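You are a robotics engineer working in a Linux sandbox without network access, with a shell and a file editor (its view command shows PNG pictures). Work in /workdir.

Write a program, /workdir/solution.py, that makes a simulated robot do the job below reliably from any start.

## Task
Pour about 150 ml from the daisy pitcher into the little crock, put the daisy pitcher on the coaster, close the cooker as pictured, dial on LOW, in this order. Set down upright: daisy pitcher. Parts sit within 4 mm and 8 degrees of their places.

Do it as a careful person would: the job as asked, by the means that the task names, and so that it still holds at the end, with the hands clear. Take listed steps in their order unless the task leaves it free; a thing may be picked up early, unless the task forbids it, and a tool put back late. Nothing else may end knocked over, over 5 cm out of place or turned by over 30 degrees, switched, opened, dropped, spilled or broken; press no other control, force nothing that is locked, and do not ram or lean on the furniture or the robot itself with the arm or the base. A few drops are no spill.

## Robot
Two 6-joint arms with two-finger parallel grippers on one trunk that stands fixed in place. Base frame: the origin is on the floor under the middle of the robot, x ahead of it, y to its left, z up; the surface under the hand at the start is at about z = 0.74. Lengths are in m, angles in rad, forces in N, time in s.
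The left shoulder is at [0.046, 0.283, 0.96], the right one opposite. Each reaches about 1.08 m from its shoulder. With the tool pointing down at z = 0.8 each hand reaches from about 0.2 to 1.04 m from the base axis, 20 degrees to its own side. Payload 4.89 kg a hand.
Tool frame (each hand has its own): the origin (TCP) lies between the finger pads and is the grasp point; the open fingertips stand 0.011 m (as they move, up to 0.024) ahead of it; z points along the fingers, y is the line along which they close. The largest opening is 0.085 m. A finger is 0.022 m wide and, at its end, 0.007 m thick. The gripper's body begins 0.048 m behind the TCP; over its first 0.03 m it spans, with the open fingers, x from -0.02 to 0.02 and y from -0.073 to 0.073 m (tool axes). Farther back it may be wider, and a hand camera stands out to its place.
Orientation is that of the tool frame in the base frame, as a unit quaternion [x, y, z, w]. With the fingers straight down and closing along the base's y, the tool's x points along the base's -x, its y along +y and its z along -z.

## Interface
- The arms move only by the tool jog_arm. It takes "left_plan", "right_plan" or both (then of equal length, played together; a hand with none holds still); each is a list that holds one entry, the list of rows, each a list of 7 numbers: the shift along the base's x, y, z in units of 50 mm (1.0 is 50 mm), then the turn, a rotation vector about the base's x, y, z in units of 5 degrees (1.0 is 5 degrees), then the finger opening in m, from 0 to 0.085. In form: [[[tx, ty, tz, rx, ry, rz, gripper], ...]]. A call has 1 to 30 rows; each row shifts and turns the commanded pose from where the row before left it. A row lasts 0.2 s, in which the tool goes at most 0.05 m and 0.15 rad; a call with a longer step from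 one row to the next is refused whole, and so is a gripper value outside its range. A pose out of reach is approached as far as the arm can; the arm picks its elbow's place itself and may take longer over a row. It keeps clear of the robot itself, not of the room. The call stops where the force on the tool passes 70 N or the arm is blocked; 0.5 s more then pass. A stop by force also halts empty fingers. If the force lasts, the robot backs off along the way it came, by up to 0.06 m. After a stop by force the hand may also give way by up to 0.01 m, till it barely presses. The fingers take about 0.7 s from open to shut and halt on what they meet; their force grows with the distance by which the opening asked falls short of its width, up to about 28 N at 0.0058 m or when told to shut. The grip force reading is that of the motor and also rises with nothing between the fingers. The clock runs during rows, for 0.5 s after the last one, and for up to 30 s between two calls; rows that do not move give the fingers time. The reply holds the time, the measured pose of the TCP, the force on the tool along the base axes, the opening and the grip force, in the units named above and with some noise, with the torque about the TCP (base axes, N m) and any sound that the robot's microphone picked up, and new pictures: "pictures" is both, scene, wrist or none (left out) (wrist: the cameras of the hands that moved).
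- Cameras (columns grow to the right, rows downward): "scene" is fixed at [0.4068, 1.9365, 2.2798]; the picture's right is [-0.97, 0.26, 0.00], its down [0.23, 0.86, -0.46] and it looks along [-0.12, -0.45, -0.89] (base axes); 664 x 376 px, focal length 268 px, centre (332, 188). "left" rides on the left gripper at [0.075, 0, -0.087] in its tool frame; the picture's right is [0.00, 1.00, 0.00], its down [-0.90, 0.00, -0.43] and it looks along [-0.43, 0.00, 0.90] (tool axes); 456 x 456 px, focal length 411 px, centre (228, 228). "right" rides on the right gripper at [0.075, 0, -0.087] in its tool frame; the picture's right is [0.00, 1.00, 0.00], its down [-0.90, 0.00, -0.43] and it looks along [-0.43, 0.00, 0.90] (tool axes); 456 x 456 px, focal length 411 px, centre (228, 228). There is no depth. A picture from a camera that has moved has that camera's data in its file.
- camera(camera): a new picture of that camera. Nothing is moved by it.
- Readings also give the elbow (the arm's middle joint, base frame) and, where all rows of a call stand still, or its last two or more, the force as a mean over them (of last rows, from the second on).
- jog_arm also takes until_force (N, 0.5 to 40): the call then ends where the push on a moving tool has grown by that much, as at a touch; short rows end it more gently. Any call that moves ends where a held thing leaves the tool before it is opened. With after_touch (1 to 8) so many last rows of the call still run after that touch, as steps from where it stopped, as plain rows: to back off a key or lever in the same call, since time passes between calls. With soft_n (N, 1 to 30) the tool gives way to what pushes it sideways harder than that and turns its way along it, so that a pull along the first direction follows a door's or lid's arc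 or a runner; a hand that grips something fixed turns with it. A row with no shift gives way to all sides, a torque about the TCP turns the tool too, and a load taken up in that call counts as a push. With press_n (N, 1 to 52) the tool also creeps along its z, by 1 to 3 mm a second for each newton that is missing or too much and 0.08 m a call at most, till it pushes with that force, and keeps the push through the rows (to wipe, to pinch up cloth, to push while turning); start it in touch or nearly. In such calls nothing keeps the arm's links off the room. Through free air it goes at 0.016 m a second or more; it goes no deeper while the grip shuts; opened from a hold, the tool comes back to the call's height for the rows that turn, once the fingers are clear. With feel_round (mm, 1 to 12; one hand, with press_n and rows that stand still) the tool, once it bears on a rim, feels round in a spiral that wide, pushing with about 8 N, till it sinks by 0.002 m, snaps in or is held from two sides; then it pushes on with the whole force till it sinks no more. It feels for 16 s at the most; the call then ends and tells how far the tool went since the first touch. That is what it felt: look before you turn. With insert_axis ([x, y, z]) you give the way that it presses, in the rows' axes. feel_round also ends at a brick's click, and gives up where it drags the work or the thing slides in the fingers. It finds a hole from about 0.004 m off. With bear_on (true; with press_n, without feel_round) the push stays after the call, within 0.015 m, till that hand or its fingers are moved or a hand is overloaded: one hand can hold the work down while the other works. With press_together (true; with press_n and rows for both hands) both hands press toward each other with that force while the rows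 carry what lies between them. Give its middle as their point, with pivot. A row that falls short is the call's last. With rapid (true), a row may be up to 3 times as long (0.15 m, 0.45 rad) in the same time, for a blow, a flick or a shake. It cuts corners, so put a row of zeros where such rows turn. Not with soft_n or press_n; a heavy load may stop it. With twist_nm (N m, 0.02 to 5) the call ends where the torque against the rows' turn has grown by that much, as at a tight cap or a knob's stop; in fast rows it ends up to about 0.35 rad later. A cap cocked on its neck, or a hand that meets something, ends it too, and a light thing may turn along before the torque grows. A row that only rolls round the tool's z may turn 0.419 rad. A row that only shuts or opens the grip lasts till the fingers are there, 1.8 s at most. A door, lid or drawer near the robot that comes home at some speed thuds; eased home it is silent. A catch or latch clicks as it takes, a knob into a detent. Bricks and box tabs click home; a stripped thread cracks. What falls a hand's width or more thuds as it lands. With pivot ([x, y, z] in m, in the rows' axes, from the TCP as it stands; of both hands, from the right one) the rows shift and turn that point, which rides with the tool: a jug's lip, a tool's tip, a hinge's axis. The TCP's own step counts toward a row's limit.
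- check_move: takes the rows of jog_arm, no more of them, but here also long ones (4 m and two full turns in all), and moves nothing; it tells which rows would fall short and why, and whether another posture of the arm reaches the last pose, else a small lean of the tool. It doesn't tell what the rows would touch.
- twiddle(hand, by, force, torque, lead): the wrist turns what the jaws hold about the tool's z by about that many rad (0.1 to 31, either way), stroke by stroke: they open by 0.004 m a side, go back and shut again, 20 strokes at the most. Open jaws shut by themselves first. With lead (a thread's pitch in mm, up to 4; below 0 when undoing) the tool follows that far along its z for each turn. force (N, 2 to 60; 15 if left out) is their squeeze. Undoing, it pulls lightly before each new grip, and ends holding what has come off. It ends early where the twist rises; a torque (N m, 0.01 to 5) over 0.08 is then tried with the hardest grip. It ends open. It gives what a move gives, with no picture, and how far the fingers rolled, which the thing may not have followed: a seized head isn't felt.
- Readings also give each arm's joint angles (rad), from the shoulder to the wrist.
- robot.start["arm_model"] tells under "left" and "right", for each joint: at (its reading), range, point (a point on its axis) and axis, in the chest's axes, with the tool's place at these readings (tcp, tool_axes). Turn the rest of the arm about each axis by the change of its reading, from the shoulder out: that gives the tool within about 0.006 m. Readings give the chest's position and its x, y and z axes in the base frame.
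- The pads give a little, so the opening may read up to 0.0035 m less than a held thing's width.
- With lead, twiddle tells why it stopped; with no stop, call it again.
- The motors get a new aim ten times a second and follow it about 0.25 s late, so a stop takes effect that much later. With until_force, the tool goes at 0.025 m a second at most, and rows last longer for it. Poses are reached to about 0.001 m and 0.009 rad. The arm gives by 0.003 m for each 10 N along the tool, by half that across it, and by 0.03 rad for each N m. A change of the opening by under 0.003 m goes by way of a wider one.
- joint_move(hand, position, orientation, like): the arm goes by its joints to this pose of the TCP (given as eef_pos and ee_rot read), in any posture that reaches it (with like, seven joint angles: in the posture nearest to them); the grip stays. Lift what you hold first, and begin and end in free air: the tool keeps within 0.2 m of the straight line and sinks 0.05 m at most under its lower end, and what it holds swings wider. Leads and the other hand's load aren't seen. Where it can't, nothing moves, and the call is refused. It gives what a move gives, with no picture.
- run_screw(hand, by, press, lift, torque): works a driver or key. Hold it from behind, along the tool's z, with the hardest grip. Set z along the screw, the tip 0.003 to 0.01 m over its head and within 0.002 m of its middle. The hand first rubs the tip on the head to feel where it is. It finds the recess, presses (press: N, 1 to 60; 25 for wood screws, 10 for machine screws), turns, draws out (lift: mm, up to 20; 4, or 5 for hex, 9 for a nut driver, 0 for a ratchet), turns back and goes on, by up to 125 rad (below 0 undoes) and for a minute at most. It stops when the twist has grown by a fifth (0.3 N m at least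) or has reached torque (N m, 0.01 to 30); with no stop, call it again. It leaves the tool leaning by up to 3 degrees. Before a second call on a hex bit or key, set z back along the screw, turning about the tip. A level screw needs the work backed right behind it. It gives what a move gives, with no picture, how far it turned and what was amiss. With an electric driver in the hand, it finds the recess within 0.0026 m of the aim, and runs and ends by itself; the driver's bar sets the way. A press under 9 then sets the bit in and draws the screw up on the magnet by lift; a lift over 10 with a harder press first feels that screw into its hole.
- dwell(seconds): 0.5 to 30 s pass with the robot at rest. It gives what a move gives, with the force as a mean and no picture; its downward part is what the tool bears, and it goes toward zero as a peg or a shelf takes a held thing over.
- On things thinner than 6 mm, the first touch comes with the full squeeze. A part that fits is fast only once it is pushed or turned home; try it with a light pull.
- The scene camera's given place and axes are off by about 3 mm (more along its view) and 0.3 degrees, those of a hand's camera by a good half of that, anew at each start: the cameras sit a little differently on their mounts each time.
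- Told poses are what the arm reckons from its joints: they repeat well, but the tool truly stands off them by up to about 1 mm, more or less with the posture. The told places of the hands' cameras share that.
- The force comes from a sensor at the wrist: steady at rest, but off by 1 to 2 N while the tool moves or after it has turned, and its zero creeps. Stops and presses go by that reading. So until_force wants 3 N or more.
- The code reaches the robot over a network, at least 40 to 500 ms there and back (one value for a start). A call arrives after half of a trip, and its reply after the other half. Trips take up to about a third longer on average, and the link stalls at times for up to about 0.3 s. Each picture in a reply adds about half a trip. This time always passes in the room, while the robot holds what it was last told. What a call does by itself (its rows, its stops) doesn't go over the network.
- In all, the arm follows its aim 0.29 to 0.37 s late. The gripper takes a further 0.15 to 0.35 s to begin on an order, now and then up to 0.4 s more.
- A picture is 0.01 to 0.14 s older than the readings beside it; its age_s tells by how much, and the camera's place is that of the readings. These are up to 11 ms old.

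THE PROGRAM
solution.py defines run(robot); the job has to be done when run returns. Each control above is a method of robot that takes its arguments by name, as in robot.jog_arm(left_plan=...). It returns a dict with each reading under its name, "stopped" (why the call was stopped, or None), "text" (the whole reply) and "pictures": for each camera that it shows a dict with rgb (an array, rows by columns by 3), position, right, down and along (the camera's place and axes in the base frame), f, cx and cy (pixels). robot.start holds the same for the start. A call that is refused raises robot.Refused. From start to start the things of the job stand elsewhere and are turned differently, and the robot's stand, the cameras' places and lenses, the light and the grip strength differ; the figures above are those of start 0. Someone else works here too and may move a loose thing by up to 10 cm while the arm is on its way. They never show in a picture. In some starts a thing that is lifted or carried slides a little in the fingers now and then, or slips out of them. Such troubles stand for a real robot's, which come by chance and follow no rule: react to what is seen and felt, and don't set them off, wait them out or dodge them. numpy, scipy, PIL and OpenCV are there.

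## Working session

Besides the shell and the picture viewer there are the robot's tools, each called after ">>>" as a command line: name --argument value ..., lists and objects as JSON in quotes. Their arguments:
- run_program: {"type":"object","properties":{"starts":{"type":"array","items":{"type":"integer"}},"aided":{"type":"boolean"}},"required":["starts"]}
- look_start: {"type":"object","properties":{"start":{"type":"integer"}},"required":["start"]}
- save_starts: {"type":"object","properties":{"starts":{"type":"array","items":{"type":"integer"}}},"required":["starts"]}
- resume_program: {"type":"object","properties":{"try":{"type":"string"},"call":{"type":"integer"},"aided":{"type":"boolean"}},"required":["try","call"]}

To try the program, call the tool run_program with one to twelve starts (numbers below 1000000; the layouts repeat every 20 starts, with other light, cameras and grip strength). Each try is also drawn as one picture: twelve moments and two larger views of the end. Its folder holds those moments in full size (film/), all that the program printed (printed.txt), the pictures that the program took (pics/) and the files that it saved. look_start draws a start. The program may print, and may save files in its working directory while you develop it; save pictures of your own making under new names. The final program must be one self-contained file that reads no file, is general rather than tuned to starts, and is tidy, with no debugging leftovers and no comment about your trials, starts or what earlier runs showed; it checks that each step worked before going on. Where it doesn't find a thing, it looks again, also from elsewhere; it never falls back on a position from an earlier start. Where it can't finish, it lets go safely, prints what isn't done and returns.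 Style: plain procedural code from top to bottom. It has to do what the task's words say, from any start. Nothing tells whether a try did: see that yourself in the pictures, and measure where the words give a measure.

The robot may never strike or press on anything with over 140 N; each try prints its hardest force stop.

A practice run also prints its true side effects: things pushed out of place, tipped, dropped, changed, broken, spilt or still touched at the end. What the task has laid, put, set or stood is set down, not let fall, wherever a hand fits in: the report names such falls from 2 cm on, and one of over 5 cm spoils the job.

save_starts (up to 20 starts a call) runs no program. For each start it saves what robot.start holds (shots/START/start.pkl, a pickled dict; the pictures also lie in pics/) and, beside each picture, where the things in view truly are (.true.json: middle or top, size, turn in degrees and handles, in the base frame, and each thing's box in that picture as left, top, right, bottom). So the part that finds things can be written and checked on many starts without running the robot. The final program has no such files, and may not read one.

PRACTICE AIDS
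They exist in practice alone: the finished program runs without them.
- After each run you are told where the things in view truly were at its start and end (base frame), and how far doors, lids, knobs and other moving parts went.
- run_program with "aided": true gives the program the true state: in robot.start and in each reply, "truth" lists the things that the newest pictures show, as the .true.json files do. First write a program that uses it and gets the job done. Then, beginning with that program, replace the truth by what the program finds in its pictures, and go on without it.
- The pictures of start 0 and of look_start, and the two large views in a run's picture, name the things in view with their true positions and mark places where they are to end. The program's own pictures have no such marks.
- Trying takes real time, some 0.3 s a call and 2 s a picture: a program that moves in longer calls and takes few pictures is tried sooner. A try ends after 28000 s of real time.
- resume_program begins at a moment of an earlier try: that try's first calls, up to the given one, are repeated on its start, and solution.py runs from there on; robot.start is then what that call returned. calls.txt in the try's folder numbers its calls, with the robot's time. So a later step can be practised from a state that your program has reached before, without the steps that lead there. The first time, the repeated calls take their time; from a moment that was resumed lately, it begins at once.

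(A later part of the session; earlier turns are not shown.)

```bash
cd /workdir && cat parts/00_head.py parts/10_geom.py parts/20_arm.py parts/30_motion.py
```

```text
"""Fill and close the little slow cooker.

Pours 150 ml from the daisy pitcher into the crock, stands the pitcher on the coaster,
then follows the leaflet: seal, lid, both clips, thermometer, dial on LOW.
Everything is found with the two hand cameras. Lengths are in m, bearings in degrees.
"""

import itertools

import cv2
import numpy as np
from scipy import ndimage
from scipy.optimize import brentq, least_squares
from scipy.spatial.transform import Rotation

UP = np.array([0.0, 0.0, 1.0])

# The robot.
HANDS = ("left", "right")
OTHER = {"left": "right", "right": "left"}
SIDE = {"left": -1, "right": 1}
UPPER_ARM, FOREARM, WRIST_ACROSS, WRIST_LINK, WRIST_TO_TCP = 0.425, 0.392, 0.134, 0.1, 0.242
JOINT_LOW = np.array([-1.9, -1.2, 0.25, -1.05, 0.35, -2.98])
JOINT_HIGH = np.array([1.9, 1.8, 2.75, 4.2, 2.8, 2.98])
WIDE_OPEN = 0.085
MOUNT = np.eye(4)   # a hand's camera in its tool frame
MOUNT[:3, :3] = Rotation.from_euler("zy", [90, -25.5], degrees=True).as_matrix()
MOUNT[:3, 3] = 0.075, 0.0, -0.087

# The things, as heights above the floor and as sizes.
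TABLE = 0.74
CROCK_TOP, FLANGE_RADIUS, COOKER_RADIUS = TABLE + 0.112, 0.0697, 0.075
HINGE_OUT, HINGE_DOWN, CLIP_OPEN, CLIP_WIDTH = 0.083, 0.03, 70.0, 0.024
DIAL = np.array([0.102, 0.0, -0.066])   # the middle of the dial's top, from the crock's
DIAL_LOW = 90.0   # clockwise from OFF
PITCHER_RADIUS, PITCHER_BORE, PITCHER_HEIGHT, PITCHER_DEPTH, SPOUT_OUT = 0.0287, 0.026, 0.12, 0.116, 0.0355
COASTER_RADIUS, COASTER_TOP = 0.056, TABLE + 0.006
SEAL_INNER, SEAL_OUTER, SEAL_SEATED = 0.0595, 0.069, TABLE + 0.116
LID_RADIUS, KNOB_RADIUS, KNOB_SEATED = 0.07, 0.0138, TABLE + 0.156
HEAD_RADIUS, HEAD_THICKNESS = 0.017, 0.012
PROBE_TIP = np.array([0.111, 0.0, 0.0])

POUR_ML = 150.0

state = {}   # the robot, its newest readings, what its hands hold and how far the job has come
scene = {}   # the poses (4 x 4) in which the things were last seen


class Trouble(Exception):
    """A step could not be done."""


# ---------------------------------------------------------------- geometry

def unit(v):
    v = np.asarray(v, float)
    return v / np.maximum(np.linalg.norm(v, axis=-1, keepdims=True), 1e-12)


def heading(degrees):
    """Level unit vectors at these bearings."""
    a = np.radians(degrees)
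    return np.stack([np.cos(a), np.sin(a), np.zeros_like(a)], -1)


def bearing(v):
    return float(np.degrees(np.arctan2(v[1], v[0])))


def wrap(degrees):
    return (degrees + 180.0) % 360.0 - 180.0


def angle_between(a, b):
    return float(np.degrees(np.arccos(np.clip(unit(a) @ unit(b), -1, 1))))


def at_height(point, z):
    return np.array([point[0], point[1], z], float)


def level_gap(a, b):
    return float(np.hypot(a[0] - b[0], a[1] - b[1]))


def frame(origin, z, x):
    """A 4 x 4 pose with this z axis, and its x axis as near to x as can be."""
    z = unit(z)
    x = unit(x - z * np.dot(x, z))
    pose = np.eye(4)
    pose[:3] = np.column_stack([x, np.cross(z, x), z, origin])
    return pose


def standing(origin, toward=0.0):
    """An upright pose with its x axis at this bearing."""
    return frame(origin, UP, heading(toward))


def facing(pose):
    return bearing(pose[:3, 0])


def backed(tool, distance):
    return shifted(tool, -distance * tool[:3, 2])


def shifted(pose, shift):
    pose = pose.copy()
    pose[:3, 3] += shift
    return pose


def turned(pose, axis, degrees, about):
    """The pose turned round an axis through the point `about`."""
    turn = np.eye(4)
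    turn[:3, :3] = Rotation.from_rotvec(unit(axis) * np.radians(degrees)).as_matrix()
    turn[:3, 3] = about - turn[:3, :3] @ about
    return turn @ pose


def apply(pose, points):
    return np.asarray(points, float) @ pose[:3, :3].T + pose[:3, 3]


def difference(a, b):
    """The shift and the rotation vector that lead from pose a to pose b."""
    return b[:3, 3] - a[:3, 3], Rotation.from_matrix(b[:3, :3] @ a[:3, :3].T).as_rotvec()


def line(a, b, step=0.04, turn=0.12, ease=False):
    """Poses on the straight way from a (left out) to b."""
    shift, spin = difference(a, b)
    rows = max(np.linalg.norm(shift) / step, np.linalg.norm(spin) / turn)
    count = max(1, int(np.ceil(rows * (1.5 if ease else 1.0))))
    part = np.arange(1, count + 1) / count
    if ease:
        part = part * part * (3 - 2 * part)
    poses = np.tile(a, (count, 1, 1))
    poses[:, :3, 3] += part[:, None] * shift
    poses[:, :3, :3] = Rotation.from_rotvec(part[:, None] * spin).as_matrix() @ a[:3, :3]
    return list(poses)


def tool_pose(point, side, lean=0.0, ahead=0.0):
    """The tool pointing down with its camera toward the bearing `side`, its fingers
    swung that way by `lean` degrees, and `point` lying `ahead` of the TCP."""
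    s, c = np.sin(np.radians(lean)), np.cos(np.radians(lean))
    z = s * heading(side) - c * UP
    return frame(point - ahead * z, z, c * heading(side) + s * UP)


def fingertip(opening):
    """How far the fingertips stand ahead of the TCP at this opening."""
    return np.sqrt(0.05715 ** 2 - (opening / 2 - 0.005) ** 2) - 0.0328


# ---------------------------------------------------------------- arm model

def arm_points(hand, joints):
    """Shoulder, elbow, three wrist points and the tool pose for rows of six joint angles."""
    q = np.atleast_2d(joints).T[:, :, None]
    s = SIDE[hand]
    out = heading(np.degrees(s * q[0, :, 0]))
    across = np.cross(UP, out)
    shoulder = state["shoulder"][hand] + 0 * out
    elbow = shoulder + UPPER_ARM * (np.sin(q[1]) * out + np.cos(q[1]) * UP)
    wrist1 = elbow + FOREARM * (np.sin(q[1] + q[2]) * out + np.cos(q[1] + q[2]) * UP)
    wrist2 = wrist1 + s * WRIST_ACROSS * across
    dip = q[1] + q[2] - q[3]
    link = np.cos(dip) * out - np.sin(dip) * UP
    wrist3 = wrist2 + WRIST_LINK * link
    z = -np.sin(q[4]) * np.cross(link, across) + s * np.cos(q[4]) * across
    x = -np.cos(q[5]) * link - s * np.sin(q[5]) * np.cross(z, link)
    tool = np.tile(np.eye(4), (len(z), 1, 1))
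    tool[:, :3] = np.stack([x, np.cross(z, x), z, wrist3 + WRIST_TO_TCP * z], -1)
    return shoulder, elbow, wrist1, wrist2, wrist3, tool


def solve_joints(hand, poses):
    """Elbow-up joint angles for tool poses, and how far (rad) each stays from the arm's limits."""
    poses = np.reshape(poses, (-1, 4, 4))
    s = SIDE[hand]
    x, z = poses[:, :3, 0], poses[:, :3, 2]
    wrist = poses[:, :3, 3] - WRIST_TO_TCP * z - state["shoulder"][hand]
    spread = np.maximum(np.hypot(wrist[:, 0], wrist[:, 1]), WRIST_ACROSS)
    swing = np.arctan2(wrist[:, 1], wrist[:, 0]) - np.arcsin(s * WRIST_ACROSS / spread)
    out = heading(np.degrees(swing))
    across = np.cross(UP, out)
    sideways = np.sum(z * across, 1)
    link = unit(np.cross(z, across))
    dip = np.arctan2(-link[:, 2], np.sum(link * out, 1))
    wrist1 = wrist - WRIST_LINK * link
    far, high = np.sum(wrist1 * out, 1), wrist1[:, 2]
    bend = (far ** 2 + high ** 2 - UPPER_ARM ** 2 - FOREARM ** 2) / (2 * UPPER_ARM * FOREARM)
    elbow = np.arccos(np.clip(bend, -1, 1))
    lift = np.arctan2(far, high) - np.arctan2(FOREARM * np.sin(elbow), UPPER_ARM + FOREARM * np.cos(elbow))
    roll = np.arctan2(-s * np.sum(x * np.cross(z, link), 1), -np.sum(x * link, 1))
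    joints = np.column_stack([s * swing, lift, elbow, lift + elbow - dip,
                              np.arccos(np.clip(s * sideways, -1, 1)), roll])
    spare = np.minimum(joints - JOINT_LOW, JOINT_HIGH - joints).min(1)
    return joints, np.where(spread < 0.25, -1.0, spare)


def hand_balls(opening):
    """The gripper and its camera as balls (x, y, z, radius) in the tool frame; the pads come first."""
    tip, half = fingertip(opening), opening / 2
    knuckle = np.array([0, 0.053 + 0.1 * opening, -0.063 - 0.25 * opening, 0.012])
    joint = np.array([0.006, half + 0.024, tip - 0.05, 0.01])
    finger = np.array([[0.008, half + 0.0035, tip - 0.003, 0.0038], [0.005, half + 0.007, tip - 0.019, 0.007],
                       [0.003, half + 0.01, tip - 0.036, 0.01], [0.011, half + 0.008, tip - 0.05, 0.009],
                       joint, (joint + knuckle) / 2, knuckle])
    mirrors = np.array([[a, b, 1, 1] for a in (1, -1) for b in (1, -1)])
    body = [[0, 0.014, -0.066, 0.021], [0, -0.014, -0.066, 0.021], [0, 0, -0.12, 0.044], [0, 0, -0.175, 0.046],
            [0, 0, -0.242, 0.06], [-0.042, 0, -0.1, 0.025], [0.08, 0, -0.099, 0.026]]
    return np.vstack([(finger[:, None] * mirrors).reshape(-1, 4), body])


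def arm_balls(hand, joints, opening, load=()):
    """Centres (rows of joints, balls, 3) and radii of balls that cover a hand, its arm and its load."""
    shoulder, elbow, wrist1, wrist2, _, tool = arm_points(hand, joints)
    local = np.vstack([hand_balls(opening), np.reshape(load, (-1, 4))])
    near = np.einsum("nij,bj->nbi", tool[:, :3, :3], local[:, :3]) + tool[:, None, :3, 3]
    links = [wrist2] + [wrist1 + t * (elbow - wrist1) for t in np.linspace(0, 1, 6)]
    links += [elbow + wrist2 - wrist1 + t * (shoulder - elbow) for t in np.linspace(0, 1, 5)]
    radii = np.concatenate([local[:, 3], [0.062] * 2, [0.05] * 4, [0.07] * 6])
    return np.concatenate([near, np.stack(links, 1)], 1), radii


def solid_distance(points, solid):
    """Distance from points to a box (pose, three half sizes) or an upright cylinder (pose, two)."""
    pose, half = solid
    local = np.abs((points - pose[:3, 3]) @ pose[:3, :3])
    if len(half) == 2:
        local = np.stack([np.hypot(local[..., 0], local[..., 1]), local[..., 2]], -1)
    over = local - half
    return np.linalg.norm(np.maximum(over, 0), axis=-1) + np.minimum(over.max(-1), 0)


# ---------------------------------------------------------------- keeping clear

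# The things' frames have z up. Cooker: middle of the crock's top, x to the dial. Pitcher: middle of
# the rim, x to the spout. Thermometer: middle of the head, x to the tip. Leaflet: middle of its foot,
# x to the reader. Board: top of its block, x along the board. The others: middle of the top.
# Their parts are boxes (three half sizes) and cylinders (radius, half height) round a middle.
SHAPES = {
    "cooker": [("cooker", (0, 0, -0.056), (COOKER_RADIUS, 0.056)), ("cooker", (0, 0, -0.03), (0.021, 0.091, 0.008)),
               ("panel", (0.1, 0, -0.098), (0.03, 0.04, 0.014)), ("dial", (0.102, 0, -0.075), (0.016, 0.009))],
    "pitcher": [("pitcher", (0, 0, -0.06), (PITCHER_RADIUS, 0.06)), ("handle", (-0.044, 0, -0.053), (0.017, 0.005, 0.036))],
    "coaster": [("coaster", (0, 0, -0.003), (COASTER_RADIUS, 0.003))],
    "seal": [("seal", (0, 0, -0.004), (SEAL_OUTER, 0.004))],
    "lid": [("lid", (0, 0, -0.041), (LID_RADIUS, 0.009)), ("knob", (0, 0, -0.016), (KNOB_RADIUS, 0.016))],
    "thermometer": [("thermometer", (0, 0, 0), (0.006, 0.016, 0.016)), ("thermometer", (0.056, 0, 0), (0.055, 0.002, 0.002))],
    "board": [("block", (0, 0, -0.028), (0.012, 0.012, 0.028)), ("board", (0.149, 0.048, -0.05), (0.183, 0.083, 0.005))],
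    "wall": [("wall", (-0.5, 0, 0), (0.5, 0.9, 1.5))],
}

# Balls (x, y, z, radius) that cover a thing while it is carried.
BALLS = {
    "pitcher": np.array([[0, 0, -z, 0.031] for z in (0.02, 0.045, 0.07, 0.095)]
                        + [[-0.05, 0, -z, 0.016] for z in (0.03, 0.06)]
                        + [[*0.022 * heading(a)[:2], -0.111, 0.009] for a in (0.0, 90.0, 180.0, 270.0)]),
    "seal": np.array([[*0.064 * heading(a)[:2], -0.004, 0.008] for a in np.arange(0.0, 360.0, 20.0)]),
    "lid": np.array([[*0.056 * heading(a)[:2], -0.038, 0.015] for a in np.arange(0.0, 360.0, 30.0)]),
    "thermometer": np.array([[x, 0, 0, 0.004] for x in np.linspace(0.02, PROBE_TIP[0], 8)]),
}


def clip_pose(side, angle):
    """A clip in the cooker's frame: origin on its hinge, z along its arm, x outward."""
    hinge = HINGE_OUT * heading(side) - HINGE_DOWN * UP
    return turned(standing(hinge, side), heading(side + 90), angle, hinge)


def carried(name, in_hand):
    return np.column_stack([apply(in_hand, BALLS[name][:, :3]), BALLS[name][:, 3]])


def load_of(hand):
    return carried(*state["held"][hand]) if hand in state["held"] else ()


def solids():
    """What the arms must keep clear of, as (name, solid) pairs."""
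    def part(pose, middle, half):
        return shifted(pose, pose[:3, :3] @ middle), half

    found = [("table", part(np.eye(4), (0.6, 0, TABLE - 0.5), (2, 2, 0.5))),
             ("trunk", part(np.eye(4), (-0.03, 0, 0.7), (0.17, 0.55, 0.1)))]
    for name, pose in scene.items():
        found += [(label, part(pose, middle, half)) for label, middle, half in SHAPES.get(name, [])]
    if "cooker" in scene:
        for side, angle in state["clips"].items():
            clip = scene["cooker"] @ clip_pose(side, angle)
            found += [("clips", part(clip, (0, 0, 0.023), (0.003, 0.012, 0.023))),
                      ("clips", part(clip, (-0.004, 0, 0.043), (0.02, 0.012, 0.004)))]
    if "leaflet" in scene:
        foot = scene["leaflet"]
        found.append(("leaflet", part(turned(foot, foot[:3, 1], -28, foot[:3, 3]), (-0.075, 0, 0.15), (0.08, 0.22, 0.155))))
    return found


def clearance(hand, joints, opening, load=(), skip=(), other=False):
    """The least distance from the arm and its load to anything else, for each row of joints."""
    centres, radii = arm_balls(hand, joints, opening, load)
    gaps = []
    for name, solid in solids():
        if name not in skip:
            gaps.append((solid_distance(centres, solid) - radii).min(1))
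    own = np.linalg.norm(centres[:, :-12, None] - centres[:, None, -10:], axis=-1)
    gaps.append((own - radii[:-12, None] - radii[-10:]).min((1, 2)) + 0.01)
    if other:
        far = OTHER[hand]
        theirs, sizes = arm_balls(far, joints_of(far), width_of(far), load_of(far))
        apart = np.linalg.norm(centres[:, :, None] - theirs[0], axis=-1) - radii[:, None] - sizes
        gaps.append(apart.min((1, 2)) - 0.015)
    return np.min(gaps, 0)


def strain(hand, poses, opening, load=(), skip=(), other=False, joined=True):
    """How awkward a run of tool poses is: 0 with room to spare, inf if it can't be done."""
    joints, spare = solve_joints(hand, poses)
    if spare.min() < 0 or (joined and np.abs(np.diff(joints, axis=0)).max(initial=0) > 1.3):
        return np.inf
    room = clearance(hand, joints, opening, load, skip, other).min()
    if room < 0.002:
        return np.inf
    return 2 * max(0.0, 1 - spare.min() / 0.3) ** 2 + 5 * max(0.0, 1 - room / 0.025) ** 2


def cheapest(options, extra_cost):
    """The (cost, *choice) option that is cheapest with extra_cost(*choice) added; None if none works."""
    best, least = None, np.inf
    for cost, *choice in sorted(options, key=lambda option: option[0]):
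        if cost >= least:
            break
        cost += extra_cost(*choice)
        if cost < least:
            best, least = choice, cost
    return best


# ---------------------------------------------------------------- moving

def pose_of(hand):
    pose = np.eye(4)
    pose[:3, :3] = Rotation.from_quat(state["readings"][hand + "_ee_rot"]).as_matrix()
    pose[:3, 3] = state["readings"][hand + "_eef_pos"]
    return pose


def joints_of(hand):
    return np.delete(state["readings"][hand + "_joint angles"], 2)


def width_of(hand):
    return state["readings"][hand + "_grip_width"]


def play(hand, poses, rest=0, **options):
    """Lead the tool through the poses, one row each, then rest. Returns why it stopped, or None."""
    rows, last = [], pose_of(hand)
    for pose in poses:
        for part in line(last, pose, 0.048, 0.145):
            shift, spin = difference(last, part)
            rows.append([*(shift / 0.05), *(np.degrees(spin) / 5)])
            last = part
    rows = [[float(v) for v in [*row, state["opening"][hand]]] for row in rows + [[0] * 6] * rest]
    for first in range(0, len(rows), 30):
        reply = state["robot"].jog_arm(**{hand + "_plan": [rows[first:first + 30]]}, **options)
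        state["readings"] = reply
        if hand in state["held"] and width_of(hand) < 0.6 * state["held width"]:
            name, in_hand = state["held"].pop(hand)
            state["lost"][name] = pose_of(hand) @ in_hand
            raise Trouble(f"the {name} slipped out of the fingers")
        if reply["stopped"]:
            return reply["stopped"]
    return None


def go(hand, pose, step=0.035, **options):
    return play(hand, line(pose_of(hand), pose, step, ease="until_force" not in options), **options)


def settle(hand, pose, point=(0, 0, 0), within=0.0006):
    """Nudge the tool until the point that it carries (tool axes) is where `pose` would put it."""
    for _ in range(3):
        miss = apply(pose, point) - apply(pose_of(hand), point)
        if np.abs(miss).max() < within or play(hand, [shifted(pose_of(hand), 0.8 * miss)]):
            return


def set_grip(hand, opening):
    state["opening"][hand] = opening
    play(hand, [], rest=4)
    return width_of(hand)


def joint_line(stations):
    """Rows of joint angles that lead through the stations."""
    rows = [stations[0]]
    for a, b in zip(stations, stations[1:]):
        count = max(2, int(np.ceil(np.abs((b - a) * [2, 2, 1.5, 1, 1, 1]).max() / 0.09)))
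        part = np.arange(1, count + 1)[:, None] / count
        rows += list(a + (b - a) * part * part * (3 - 2 * part))
    return np.array(rows)


def free_route(hand, goal):
    """Joint angles along a clear way to the goal pose, or None."""
    start = pose_of(hand)

    def raised(pose, lift):
        inward = unit(at_height(state["shoulder"][hand] - pose[:3, 3], 0))
        for pull in (0.0, 0.4, 1.0):
            joints, spare = solve_joints(hand, shifted(pose, lift * (UP + pull * inward)))
            if lift and spare[0] > 0:
                return [joints[0]]
        return []

    ends, spare = solve_joints(hand, [start, goal])
    alone, shared = (clearance(hand, ends[1:], width_of(hand), load_of(hand), other=other)[0] for other in (False, True))
    if spare[1] < -0.05 or shared < min(alone, 0.02):
        return None
    tucked = np.array([ends[:, 0].mean(), -0.1, 1.5, 1.4, np.pi / 2, ends[:, 5].mean()])
    lifts = sorted(itertools.product((0.0, 0.08, 0.18), repeat=2), key=sum)
    for wanted, middle, (rise, drop) in itertools.product((0.035, 0.012), ([], [tucked]), lifts):
        route = joint_line([ends[0]] + raised(start, rise) + middle + raised(goal, drop) + [ends[1]])
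        room = clearance(hand, route, max(width_of(hand), state["opening"][hand]), load_of(hand), other=True)
        places = arm_points(hand, route)[-1][:, :3, 3]
        allowed = [room[end] - 0.004 + 0.2 * np.linalg.norm(places - places[end], axis=1) for end in (0, -1)]
        if np.all(room >= np.minimum(wanted, np.minimum(*allowed))):
            return route
    return None


def travel(hand, goal, make_way=True):
    """Take the tool to a pose by a clear way; the other hand makes way if it must."""
    route = free_route(hand, goal)
    if route is None and make_way and OTHER[hand] not in state["held"]:
        park(OTHER[hand])
        route = free_route(hand, goal)
    if route is None:
        raise Trouble(f"there is no clear way for the {hand} hand")
    stopped = play(hand, list(arm_points(hand, route[1:])[-1]))
    if np.linalg.norm(difference(pose_of(hand), goal)[0]) > 0.01:
        raise Trouble(f"the {hand} hand was held up ({stopped})")


def park(hand):
    """Draw a hand up and aside, out of the other one's way."""
    for swing in (15.0, 40.0, 65.0, 85.0):
        place = state["shoulder"][hand] + 0.36 * heading(-SIDE[hand] * swing) + 0.26 * UP
        if "cooker" not in scene or level_gap(place, scene["cooker"][:3, 3]) > 0.45:
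            break
    if np.linalg.norm(pose_of(hand)[:3, 3] - place) > 0.02:
        travel(hand, tool_pose(place, 180 - SIDE[hand] * swing), make_way=False)


def reach(hand, goal, opening):
    """Travel with the fingers at this opening, and with the other hand out of the way."""
    park(OTHER[hand])
    state["opening"][hand] = opening
    travel(hand, goal)
```

```bash
cd /workdir && cat parts/40_vision.py parts/45_things.py parts/50_find.py
```

```text
# ---------------------------------------------------------------- matching outlines to pictures
# An outline is an array of edge points of a thing, in the thing's own frame. Each row holds the
# point, the way that the edge runs (with the outside on its right), how far it bulges out to that
# side (for the flank of a rod), and how the inside differs from the outside: weights for red, green
# and blue, as multiples of the table's colour, and one for a difference of any kind.

LIGHT = np.array([3.0, 2.0, 0.0, 0.0])
DARK = -LIGHT
GREY = np.array([-3.0, 0.0, 3.0, 0.0])
RED = np.array([12.0, -12.0, 0.0, 0.0])
UNLIKE = np.array([0.0, 0.0, 0.0, 3.0])


def curve(points, tint, bulge=0.0):
    return np.hstack([points, unit(np.gradient(points, axis=0)), np.tile([bulge, *tint], (len(points), 1))])


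def ring(radius, z, tint, count=48):
    return curve(radius * heading(np.arange(-1, count + 1) * 360 / count) + z * UP, tint)[1:-1]


def edge(a, b, tint, count=6):
    return curve(np.linspace(a, b, count), tint)


def rod(points, radius, tint):
    return np.vstack([curve(points, tint, radius), curve(points[::-1], tint, radius)])


def both_sides(*parts):
    half = np.vstack(parts)
    return np.vstack([half, half * [1, -1, 1, -1, 1, -1, 1, 1, 1, 1, 1]])


def placed(pose, outline):
    return np.hstack([apply(pose, outline[:, :3]), outline[:, 3:6] @ pose[:3, :3].T, outline[:, 6:]])


def eye(view):
    return view["camera"][:3, 3]


def pixel_of(view, local):
    return view["centre"] + view["f"] * local[..., :2] / np.maximum(local[..., 2:], 1e-3)


def project(view, points):
    return pixel_of(view, apply(np.linalg.inv(view["camera"]), points))


def on_level(view, pixels, z):
    flat = (np.asarray(pixels, float) - view["centre"]) / view["f"]
    rays = np.concatenate([flat, np.ones_like(flat[..., :1])], -1) @ view["camera"][:3, :3].T
    return eye(view) + rays * (z - eye(view)[2]) / np.minimum(rays[..., 2:], -0.05)


def sample(image, pixels):
    """Bilinear values at pixel positions of any shape; zero outside the picture."""
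    flat = np.asarray(pixels, np.float32).reshape(-1, 2)
    grid = np.pad(flat, ((0, -len(flat) % 512), (0, 0))).reshape(-1, 512, 2)
    values = cv2.remap(image, grid, None, cv2.INTER_LINEAR)
    return values.reshape(-1, *image.shape[2:])[:len(flat)].reshape(*np.shape(pixels)[:-1], *image.shape[2:])


def contrasts(view, outline, poses, blur):
    """For each pose and edge point: how well the picture shows that edge (-1 to 1), and whether it is in sight."""
    local = np.float32(np.linalg.inv(view["camera"]) @ poses)
    outline, turns = np.float32(outline), np.swapaxes(local[:, :3, :3], 1, 2)
    points = outline[:, :3] @ turns + local[:, None, :3, 3]
    out = unit(np.cross(points, outline[:, 3:6] @ turns))
    taps = [points + (outline[:, 6:7] + side * blur / view["f"] * points[..., 2:]) * out for side in (-1, 1)]
    inside, outside = (sample(view["colours"], pixel_of(view, tap)) for tap in taps)
    change = (inside - outside)[..., :3]
    strength = (change * outline[:, 7:10]).sum(-1) + outline[:, 10] * np.abs(change).max(-1)
    seen = inside[..., 3] * outside[..., 3] > 0.99
    return seen * strength / np.hypot(strength, 0.8), seen


def match(views, outline, poses, blur=2.0):
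    """How well (up to 1) the pictures show the outline at each pose; what is out of sight counts a little."""
    poses = np.reshape(poses, (-1, 4, 4))
    parts = [contrasts(view, outline, poses, blur) for view in views]
    return np.mean([(value + 0.2 * ~seen).mean(1) for value, seen in parts], 0)


def support(views, outline, pose):
    """The match of those edge points that are in sight; 0 if too few of them are."""
    values, seen = np.concatenate([contrasts(view, outline, pose[None], 2.0) for view in views], 2)
    return values.sum() / seen.sum() if seen.sum() > 0.2 * len(outline) else 0.0


def best_of(views, pose, values, outline_at):
    """(value, match) of the value whose outline the pictures show best."""
    merits = [support(views, outline_at(value), pose) for value in values]
    return values[int(np.argmax(merits))], max(merits)


def refine(views, outline, pose, spread, axes=None, blur=4.0, rounds=14):
    """The nearby pose that matches best. It may shift along and turn round the axes of the frame
    `axes` (its own, if None) by about `spread`: three lengths and three angles."""
    axes = pose if axes is None else axes
    scale = np.array([*spread[:3], *np.radians(spread[3:])])
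    chance = np.random.default_rng(0)

    def poses_at(steps):
        moves = np.tile(np.eye(4), (len(steps), 1, 1))
        moves[:, :3, 3] = (steps * scale)[:, :3]
        moves[:, :3, :3] = Rotation.from_rotvec((steps * scale)[:, 3:]).as_matrix()
        return axes @ moves @ np.linalg.inv(axes) @ pose

    middle, scatter = np.zeros(6), np.diag(scale > 0).astype(float)
    for width in np.maximum(blur * 0.8 ** np.arange(rounds), 1.0):
        steps = chance.multivariate_normal(middle, scatter, 200)
        merit = match(views, outline, poses_at(steps), width) - 0.002 * (steps ** 2).sum(1)
        best = steps[np.argsort(-merit)[:20]]
        scatter = 0.3 * scatter + 0.7 * (best - middle).T @ (best - middle) / len(best)
        middle = best.mean(0)
    return poses_at(middle[None])[0]


def view_of(reply, hand):
    """A hand camera's picture: its colours as multiples of the wood's, and a mask that leaves out the fingers."""
    picture = reply["pictures"][hand]
    camera = frame(np.zeros(3), picture["along"], np.array(picture["right"]))
    tool = camera @ np.linalg.inv(MOUNT)
    tool[:3, 3] = reply[hand + "_eef_pos"]
    rgb = cv2.GaussianBlur(np.asarray(picture["rgb"], np.float32), (0, 0), 0.7)
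    warm = rgb[rgb[..., 0] >= np.minimum(1.4, (rgb[..., 0] / (rgb[..., 2] + 1)).max()) * rgb[..., 2]]
    wood = np.median(warm[warm[:, 0] >= np.median(warm[:, 0])], 0) + 10
    view = {"camera": tool @ state["mount"][hand], "tool": tool, "f": picture["f"],
            "centre": np.array([picture["cx"], picture["cy"]]) - 0.5}
    free = np.ones(rgb.shape[:2], np.float32)
    half, tip = reply[hand + "_grip_width"] / 2, fingertip(reply[hand + "_grip_width"])
    for side in (1, -1):
        corners = [(x, side * (half + y), tip + z) for x in (-0.013, 0.013)
                   for y, z in ((-0.001, 0.002), (0.009, 0.002), (-0.001, -0.05), (0.034, -0.05))]
        hull = cv2.convexHull(np.int32(project(view, apply(tool, corners))))
        cv2.fillConvexPoly(free, hull, 0.0)
    view["colours"] = np.dstack([rgb / wood, free]).astype(np.float32)
    return view


def calibrate(hand, replies):
    """Learn how the camera sits on its mount from where it sees the open fingers."""
    half, tip = 0.0426, fingertip(0.0852)
    pads = both_sides(edge((-0.0107, half, tip - 0.034), (-0.0107, half, tip - 0.008), LIGHT, 10),
                      edge((-0.005, half, tip + 0.0008), (0.005, half, tip + 0.0008), LIGHT, 10),
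                      edge((0.0094, half + 0.001, tip), (0.0094, half + 0.006, tip), UNLIKE, 10),
                      edge((0.011, half + 0.0067, tip - 0.007), (0.011, half + 0.0067, tip - 0.025), UNLIKE, 8),
                      edge((0.011, half + 0.0016, tip - 0.007), (0.011, half + 0.0016, tip - 0.034), LIGHT, 10))
    views = [dict(view_of(reply, hand), camera=MOUNT) for reply in replies]
    for view in views:
        view["colours"][..., 3] = 1
    seen = refine(views, pads, np.eye(4), (0.0016, 0.0016, 0.0025, 0.15, 0.15, 0.15), MOUNT, 10, 22)
    if match(views, pads, seen)[0] > 0.5:
        state["mount"][hand] = np.linalg.inv(seen) @ MOUNT


# ---------------------------------------------------------------- what the things look like

def pitcher_rim(radius, tint):
    around = np.arange(-175.0, 180.0, 10.0)
    flare = (SPOUT_OUT - PITCHER_RADIUS) * np.exp(-(around[:, None] / 24) ** 2)
    return curve((radius + flare) * heading(around), tint)


def head_rim(x):
    arc = HEAD_RADIUS * heading(np.sign(x) * np.linspace(-50, 50, 9))
    return curve(arc[:, ::-1] + (x, 0, 0), STEEL)


STEEL = GREY + UNLIKE / 2
FLANGE = ring(FLANGE_RADIUS, -0.004, DARK)
PANEL = both_sides(edge((0.126, 0.039, -0.084), (0.092, 0.039, -0.084), DARK / 2 + GREY, 10),
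                   edge((0.13, 0.012, -0.084), (0.13, 0.036, -0.084), DARK / 2 + GREY, 6))
POINTER = np.vstack([rod(np.linspace((0.004, 0, 0), (0.014, 0, 0), 10), 0.0011, RED),
                     both_sides(edge((0.014, 0.0045, 0), (-0.014, 0.0045, 0), LIGHT, 5))])
CLIP = both_sides(edge((-0.0235, 0.01, 0.046), (-0.0235, 0.002, 0.046), DARK, 3),
                  edge((0.0015, 0.002, 0.046), (0.0015, 0.01, 0.046), DARK, 3),
                  edge((0.015, 0.002, 0.046), (0.015, 0.01, 0.046), GREY, 2),
                  edge((-0.002, 0.012, 0.046), (-0.02, 0.012, 0.046), DARK, 3),
                  edge((-0.002, 0.012, 0.04), (-0.002, 0.012, 0.02), DARK, 5))
RIM = np.vstack([pitcher_rim(PITCHER_BORE, LIGHT), pitcher_rim(PITCHER_RADIUS, (DARK - RED) / 2)])
HANDLE = rod(np.linspace((-0.035, 0, -0.021), (-0.054, 0, -0.026), 12), 0.005, RED)
LID_RING = np.vstack([ring(LID_RADIUS, -0.0397, GREY), ring(0.048, -0.037, UNLIKE, 24)])
KNOB = np.vstack([ring(KNOB_RADIUS, -0.001, DARK, 24), ring(0.0053, 0.0, 2 * DARK, 8)])
KNOB_FLANKS = rod(np.linspace((0, 0, -0.003), (0, 0, -0.018), 8), KNOB_RADIUS, DARK)
PROBE = np.vstack([rod(np.linspace((0.016, 0, 0), (0.104, 0, 0), 16), 0.002, STEEL),
                   rod(np.linspace((-0.004, 0, 0), (0.004, 0, 0), 4), HEAD_RADIUS, UNLIKE)])
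HEAD = np.vstack([head_rim(-HEAD_THICKNESS / 2), head_rim(HEAD_THICKNESS / 2)])
LEAFLET = both_sides(edge((0, 0.01, 0.002), (0, 0.21, 0.002), GREY, 10), edge((0, 0.215, 0), (-0.085, 0.215, 0.16), GREY, 6))
OUTLINES = {
    "pitcher": np.vstack([RIM, HANDLE]),
    "coaster": ring(COASTER_RADIUS, 0.0, DARK + RED / 6),
    "seal": np.vstack([ring(SEAL_OUTER, -0.0005, RED / 2), ring(SEAL_INNER, -0.0005, -RED / 2)]),
    "lid": np.vstack([LID_RING, KNOB]),
    "thermometer": np.vstack([PROBE, HEAD]),
}

# For each thing: a round mark to search for, the heights at which it may lie, the play that it has
# in height and in tilt, and the distance for a close look.
SEARCH = {
    "cooker": (ring(0.071, 0.0, DARK / 4 + UNLIKE / 2, 20), [CROCK_TOP], 0.0, 0.0, 0.28),
    "pitcher": (ring(PITCHER_BORE, 0.0, GREY, 16), [TABLE + PITCHER_HEIGHT], 0.002, 0.0, 0.21),
    "coaster": (ring(COASTER_RADIUS, 0.0, DARK, 20), [COASTER_TOP], 0.0, 0.0, 0.33),
    "seal": (OUTLINES["seal"][::4], [TABLE + 0.024, SEAL_SEATED], 0.01, 2.0, 0.28),
    "lid": (LID_RING[:48:2], [TABLE + 0.058, KNOB_SEATED], 0.006, 2.0, 0.22),
    "thermometer": (ring(0.011, 0.008, GREY, 12), [TABLE + 0.02], 0.0, 0.0, 0.26),
}
LIKELY, SURE = 0.3, 0.42   # how well an outline must match to be worth a closer look, and to be believed


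def outline_of(name):
    if name != "cooker":
        return OUTLINES[name]
    clips = [placed(clip_pose(side, angle), CLIP) for side, angle in state["clips"].items()]
    return np.vstack([PANEL, *clips] + [FLANGE] * (not state["covered"]))


def likeness(views, name, pose):
    """How sure the pictures are of the thing at this pose. A thermometer needs both its head and its stem."""
    if name == "thermometer":
        return min(match(views, HEAD, pose)[0], match(views, PROBE, pose)[0]) + 0.05
    return match(views, outline_of(name), pose)[0]


def hidden(viewpoint, points):
    """Which of the points lie behind or in one of the known things."""
    rays = points[..., None, :] + np.geomspace(0.005, 0.3, 16)[:, None] * unit(viewpoint - points)[..., None, :]
    return np.any([solid_distance(rays, solid).min(-1) < 0.002 for _, solid in solids()], 0)


def without_known(view, height):
    """The view with all masked that the known things cover of the level at this height."""
    rows, columns = view["colours"].shape[:2]
    pixels = np.stack(np.meshgrid(np.arange(1.5, columns, 4), np.arange(1.5, rows, 4)), -1)
    colours = view["colours"].copy()
    colours[..., 3] *= cv2.resize(np.float32(~hidden(eye(view), on_level(view, pixels, height))), (columns, rows))
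    return dict(view, colours=colours)


def sight(view, name):
    """(likeness, pose) of what looks most like the thing in this picture."""
    mark, heights, rise, tilt, _ = SEARCH[name]
    outline, found = outline_of(name), []
    slim = name == "thermometer"
    if slim:
        view = without_known(view, TABLE + 0.025)
    rows, columns = view["colours"].shape[:2]
    pixels = np.stack(np.meshgrid(np.arange(0, columns, 4), np.arange(0, rows, 4)), -1)
    spins = np.array([standing(np.zeros(3), turn) for turn in np.arange(0.0, 360.0, 3.0)])
    lying = turned(np.eye(4), heading(90.0), 8.0 * slim, np.zeros(3))
    for height in heights:
        poses = np.tile(np.eye(4), (*pixels.shape[:2], 1, 1))
        poses[..., :3, 3] = on_level(view, pixels, height)
        blur = 0.007 * view["f"] / (eye(view)[2] - height) if slim else 4.0
        merit = match([view], mark, poses, blur).reshape(pixels.shape[:2])
        peaks = merit == ndimage.maximum_filter(merit, 9)
        for pose in poses[peaks][np.argsort(-merit[peaks])[:8 if slim else 4]]:
            for spread in ((0.005, 0.005, rise / 2, 0, 0, 4), (0.002, 0.002, rise, tilt, tilt, 3)):
                axes = standing(pose[:3, 3])
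                options = axes @ spins @ lying
                pose = refine([view], outline, options[np.argmax(match([view], outline, options, 4.0))], spread, axes)
            found.append((likeness([view], name, pose), pose))
    return max(found, key=lambda option: option[0])


# ---------------------------------------------------------------- finding things

def look(hand):
    """A new view from a hand's camera. Its first few with open fingers also serve to calibrate it."""
    play(hand, [], rest=1, pictures="wrist")
    replies = state["finger pictures"][hand]
    if len(replies) < 3 and width_of(hand) > WIDE_OPEN - 0.0002:
        replies.append(state["readings"])
        calibrate(hand, replies)
    return view_of(state["readings"], hand)


def look_at(hands, points, distance, elevation=90.0, dislike=lambda way: 0.0, lowest=TABLE):
    """Bring one of the hands to where its camera has the points in plain sight, and look.
    `dislike` puts a cost on the direction from the points to the camera."""
    points = np.reshape(points, (-1, 3))
    middle = (points.min(0) + points.max(0)) / 2
    ways = [(90.0, 0.0)] + list(itertools.product((78.0, 66.0, 54.0, 42.0, 30.0), np.arange(0.0, 360.0, 30.0)))
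    rolls = np.array([standing(np.zeros(3), roll) for roll in np.arange(0.0, 360.0, 30.0)]) @ np.linalg.inv(MOUNT)
    options = []
    for (rise, around), farther in itertools.product(ways, (1.0, 1.4)):
        way = np.cos(np.radians(rise)) * heading(around) + np.sin(np.radians(rise)) * UP
        place = middle + farther * distance * way
        cost = abs(rise - elevation) / 10 + 8 * (farther - 1) + 12 * hidden(place, points + 0.008 * way).mean() + dislike(way)
        poses = frame(place, -way, heading(around + 90)) @ rolls
        for hand in hands:
            joints, spare = solve_joints(hand, poses)
            effort = np.abs((joints - joints_of(hand)) * [1, 1, 0.7, 0.5, 0.5, 0.4]).max(1)
            options += [(cost + effort[i], hand, poses[i]) for i in np.flatnonzero((spare > 0) & (poses[:, 2, 3] > lowest))]

    def crowding(hand, pose):
        busy = OTHER[hand] in state["held"]
        room = clearance(hand, solve_joints(hand, pose)[0], WIDE_OPEN, other=busy)[0]
        return strain(hand, [pose], WIDE_OPEN) if room > 0.03 else np.inf

    choice = cheapest(options, crowding)
    if choice is None:
        raise Trouble("there is no place to look from")
    hand, pose = choice
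    state["opening"][hand] = WIDE_OPEN
    travel(hand, pose)
    return look(hand)


def overview(hands, place):
    """A wide view of the table round a place, from above all that stands on it."""
    view = look_at(hands, at_height(place, CROCK_TOP + 0.01), 0.44, lowest=TABLE + 0.38)
    state["overviews"].append(view)
    return view


def guesses(name, hands, last):
    """Poses at which the thing may be: where it last was, then what old and new wide views show."""
    if last is not None:
        yield last
    else:
        for merit, pose in sorted((sight(view, name) for view in state["overviews"]), key=lambda s: -s[0])[:3]:
            if merit > LIKELY:
                yield pose
    near = scene.get("cooker", standing([0.65, 0.05, TABLE])) if last is None else last
    places = [np.array([x, y, TABLE]) for x, y in itertools.product((0.42, 0.8), (-0.3, 0.0, 0.3, 0.6))]
    for place in [near[:3, 3]] + sorted(places, key=lambda place: level_gap(place, near[:3, 3])):
        try:
            merit, pose = sight(overview(hands, place), name)
        except Trouble:
            continue
        if merit > LIKELY:
            yield pose


def points_of(name, pose):
    return apply(pose, outline_of(name)[::4, :3])


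def find(name, hands=HANDS):
    """Search until a close look shows the thing, note its pose and return that view."""
    last = scene.pop(name, None)
    if name in state["lost"]:
        last = standing(at_height(state["lost"].pop(name)[:3, 3], SEARCH[name][1][0]))
    for guess in guesses(name, hands, last):
        for _ in range(2):
            view = look_at(hands, points_of(name, guess), SEARCH[name][4], lowest=guess[2, 3] + 0.08)
            merit, pose = sight(view, name)
            if merit > SURE and level_gap(pose[:3, 3], guess[:3, 3]) < 0.04:
                scene[name] = pose
                return view
            if merit < LIKELY:
                break
            guess = pose
    raise Trouble(f"the {name} is nowhere to be seen")


def confirm(views, name):
    """Whether the pictures show the thing about where it was; if so, its pose is brought up to date."""
    spin = 1.5 if name in ("cooker", "pitcher", "thermometer") else 0.0
    pose = refine(views, outline_of(name), scene[name], (0.003, 0.003, 0, 0, 0, spin), standing(scene[name][:3, 3]), 6.0)
    if support(views, outline_of(name), pose) < LIKELY:
        return False
    scene[name] = pose
    return True


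def watch(hand, name, distance=0.33):
    """Let a free hand see, from aside, that a thing is still in its place, or else find it anew."""
    before = scene.pop(name)
    try:
        view = look_at([hand], points_of(name, before), distance, 50.0, lowest=KNOB_SEATED + 0.05)
    finally:
        scene[name] = before
    if confirm([view], name) and level_gap(scene[name][:3, 3], before[:3, 3]) < 0.005:
        scene[name] = before
        return view
    return find(name, [hand])


def find_leaflet():
    """Note the leaflet, which leans behind the cooker, and the wall behind it."""
    cooker = scene["cooker"]
    overview(HANDS, apply(cooker, [-0.15, 0.12, 0]))
    views = state["overviews"]
    spots = np.array(list(itertools.product(np.arange(-0.46, -0.12, 0.01), np.arange(-0.4, 0.4, 0.02), [TABLE - CROCK_TOP])))
    best = -1.0, None
    for turn in np.arange(-28.0, 29.0, 4.0):
        poses = np.tile(standing(np.zeros(3), facing(cooker) + turn), (len(spots), 1, 1))
        poses[:, :3, 3] = apply(cooker, spots)
        pose = poses[np.argmax(match(views, LEAFLET, poses, 8.0))]
        pose = refine(views, LEAFLET, pose, (0.008, 0.02, 0, 0, 0, 3), blur=8.0)
        best = max(best, (match(views, LEAFLET, pose)[0], pose), key=lambda option: option[0])
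    if support(views, LEAFLET, best[1]) < SURE:
        raise Trouble("the leaflet is nowhere to be seen")
    scene["leaflet"] = best[1]
    scene["wall"] = standing(best[1][:3, 3] - 0.25 * cooker[:3, 0], facing(cooker))


def find_board(view):
    """Note the drying board by the hole in its block, which stands near the seal."""
    seal = at_height(scene["seal"][:3, 3], TABLE + 0.055)
    poses = np.array([standing(seal - far * heading(around), around - 22.8)
                      for far in np.arange(0.112, 0.136, 0.002) for around in np.arange(0.0, 360.0, 1.0)])
    merit = contrasts(view, ring(0.0025, 0.0, DARK, 12), poses, 3.0)[0].min(1)
    if merit.max() > SURE:
        scene["board"] = poses[np.argmax(merit)]


def survey():
    find("cooker")
    overview(HANDS, apply(scene["cooker"], [0, -0.1, 0]))
    find_leaflet()
    find("lid")
    find_board(find("seal"))
    find("coaster")


# ---------------------------------------------------------------- taking and setting down

def take(name, hand, grip, opening, width, way_in):
    """Grip a thing; `grip` is the tool's pose in the thing's frame."""
    reach(hand, shifted(scene[name] @ grip, way_in), opening)
    if not confirm([look(hand)], name):
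        raise Trouble(f"the {name} is no longer where it was")
    goal = scene[name] @ grip
    go(hand, shifted(goal, 0.6 * way_in))
    go(hand, goal, 0.005, until_force=5)
    if np.linalg.norm(difference(pose_of(hand), goal)[0]) < 0.004:
        settle(hand, goal, within=0.001)
        if abs(set_grip(hand, 0.0) - width) < 0.004:
            state.update({"held width": width, "taken from": scene.pop(name), "let go at": opening})
            state["held"][hand] = name, np.linalg.inv(grip)
            return
        set_grip(hand, opening)
    go(hand, shifted(goal, way_in))
    raise Trouble(f"the grip on the {name} failed")


def held_pose(hand):
    return pose_of(hand) @ state["held"][hand][1]


def tool_for(hand, pose):
    """The tool pose that brings the held thing to this pose."""
    return pose @ np.linalg.inv(state["held"][hand][1])


def check_hold(hand, views, outline, spread=(0.003, 0.0005, 0.003, 1, 4, 1)):
    """See how the held thing sits in the fingers now."""
    tool = pose_of(hand)
    tries = [refine(views, outline, held_pose(hand), scale * np.array(spread), tool, blur, 20)
             for scale, blur in ((0.5, 4.0), (1.0, 10.0), (2.5, 24.0))]
    pose = tries[np.argmax(match(views, outline, tries) - [0.0, 0.01, 0.03])]
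    if support(views, outline, pose) > LIKELY:
        state["held"][hand] = state["held"][hand][0], np.linalg.inv(tool) @ pose


def lower(hand, pose, point=(0, 0, 0), above=0.01):
    """Lower the held thing toward a pose until it bears on something. Returns by how much it is too high."""
    goal = tool_for(hand, pose)
    go(hand, shifted(goal, above * UP))
    settle(hand, shifted(goal, above * UP), apply(state["held"][hand][1], point))
    start = pose_of(hand)
    depths = np.concatenate([np.arange(0.005, above - 0.008, 0.005), above + np.arange(-0.008, 0.012, 0.0015)])
    play(hand, [shifted(start, -depth * UP) for depth in depths], until_force=5)
    return pose_of(hand)[2, 3] - goal[2, 3]


def release(hand, back=0.06):
    """Let go of the held thing where it is, and draw back."""
    pose = held_pose(hand)
    scene[state["held"].pop(hand)[0]] = pose
    set_grip(hand, state["let go at"])
    go(hand, backed(pose_of(hand), back))
```

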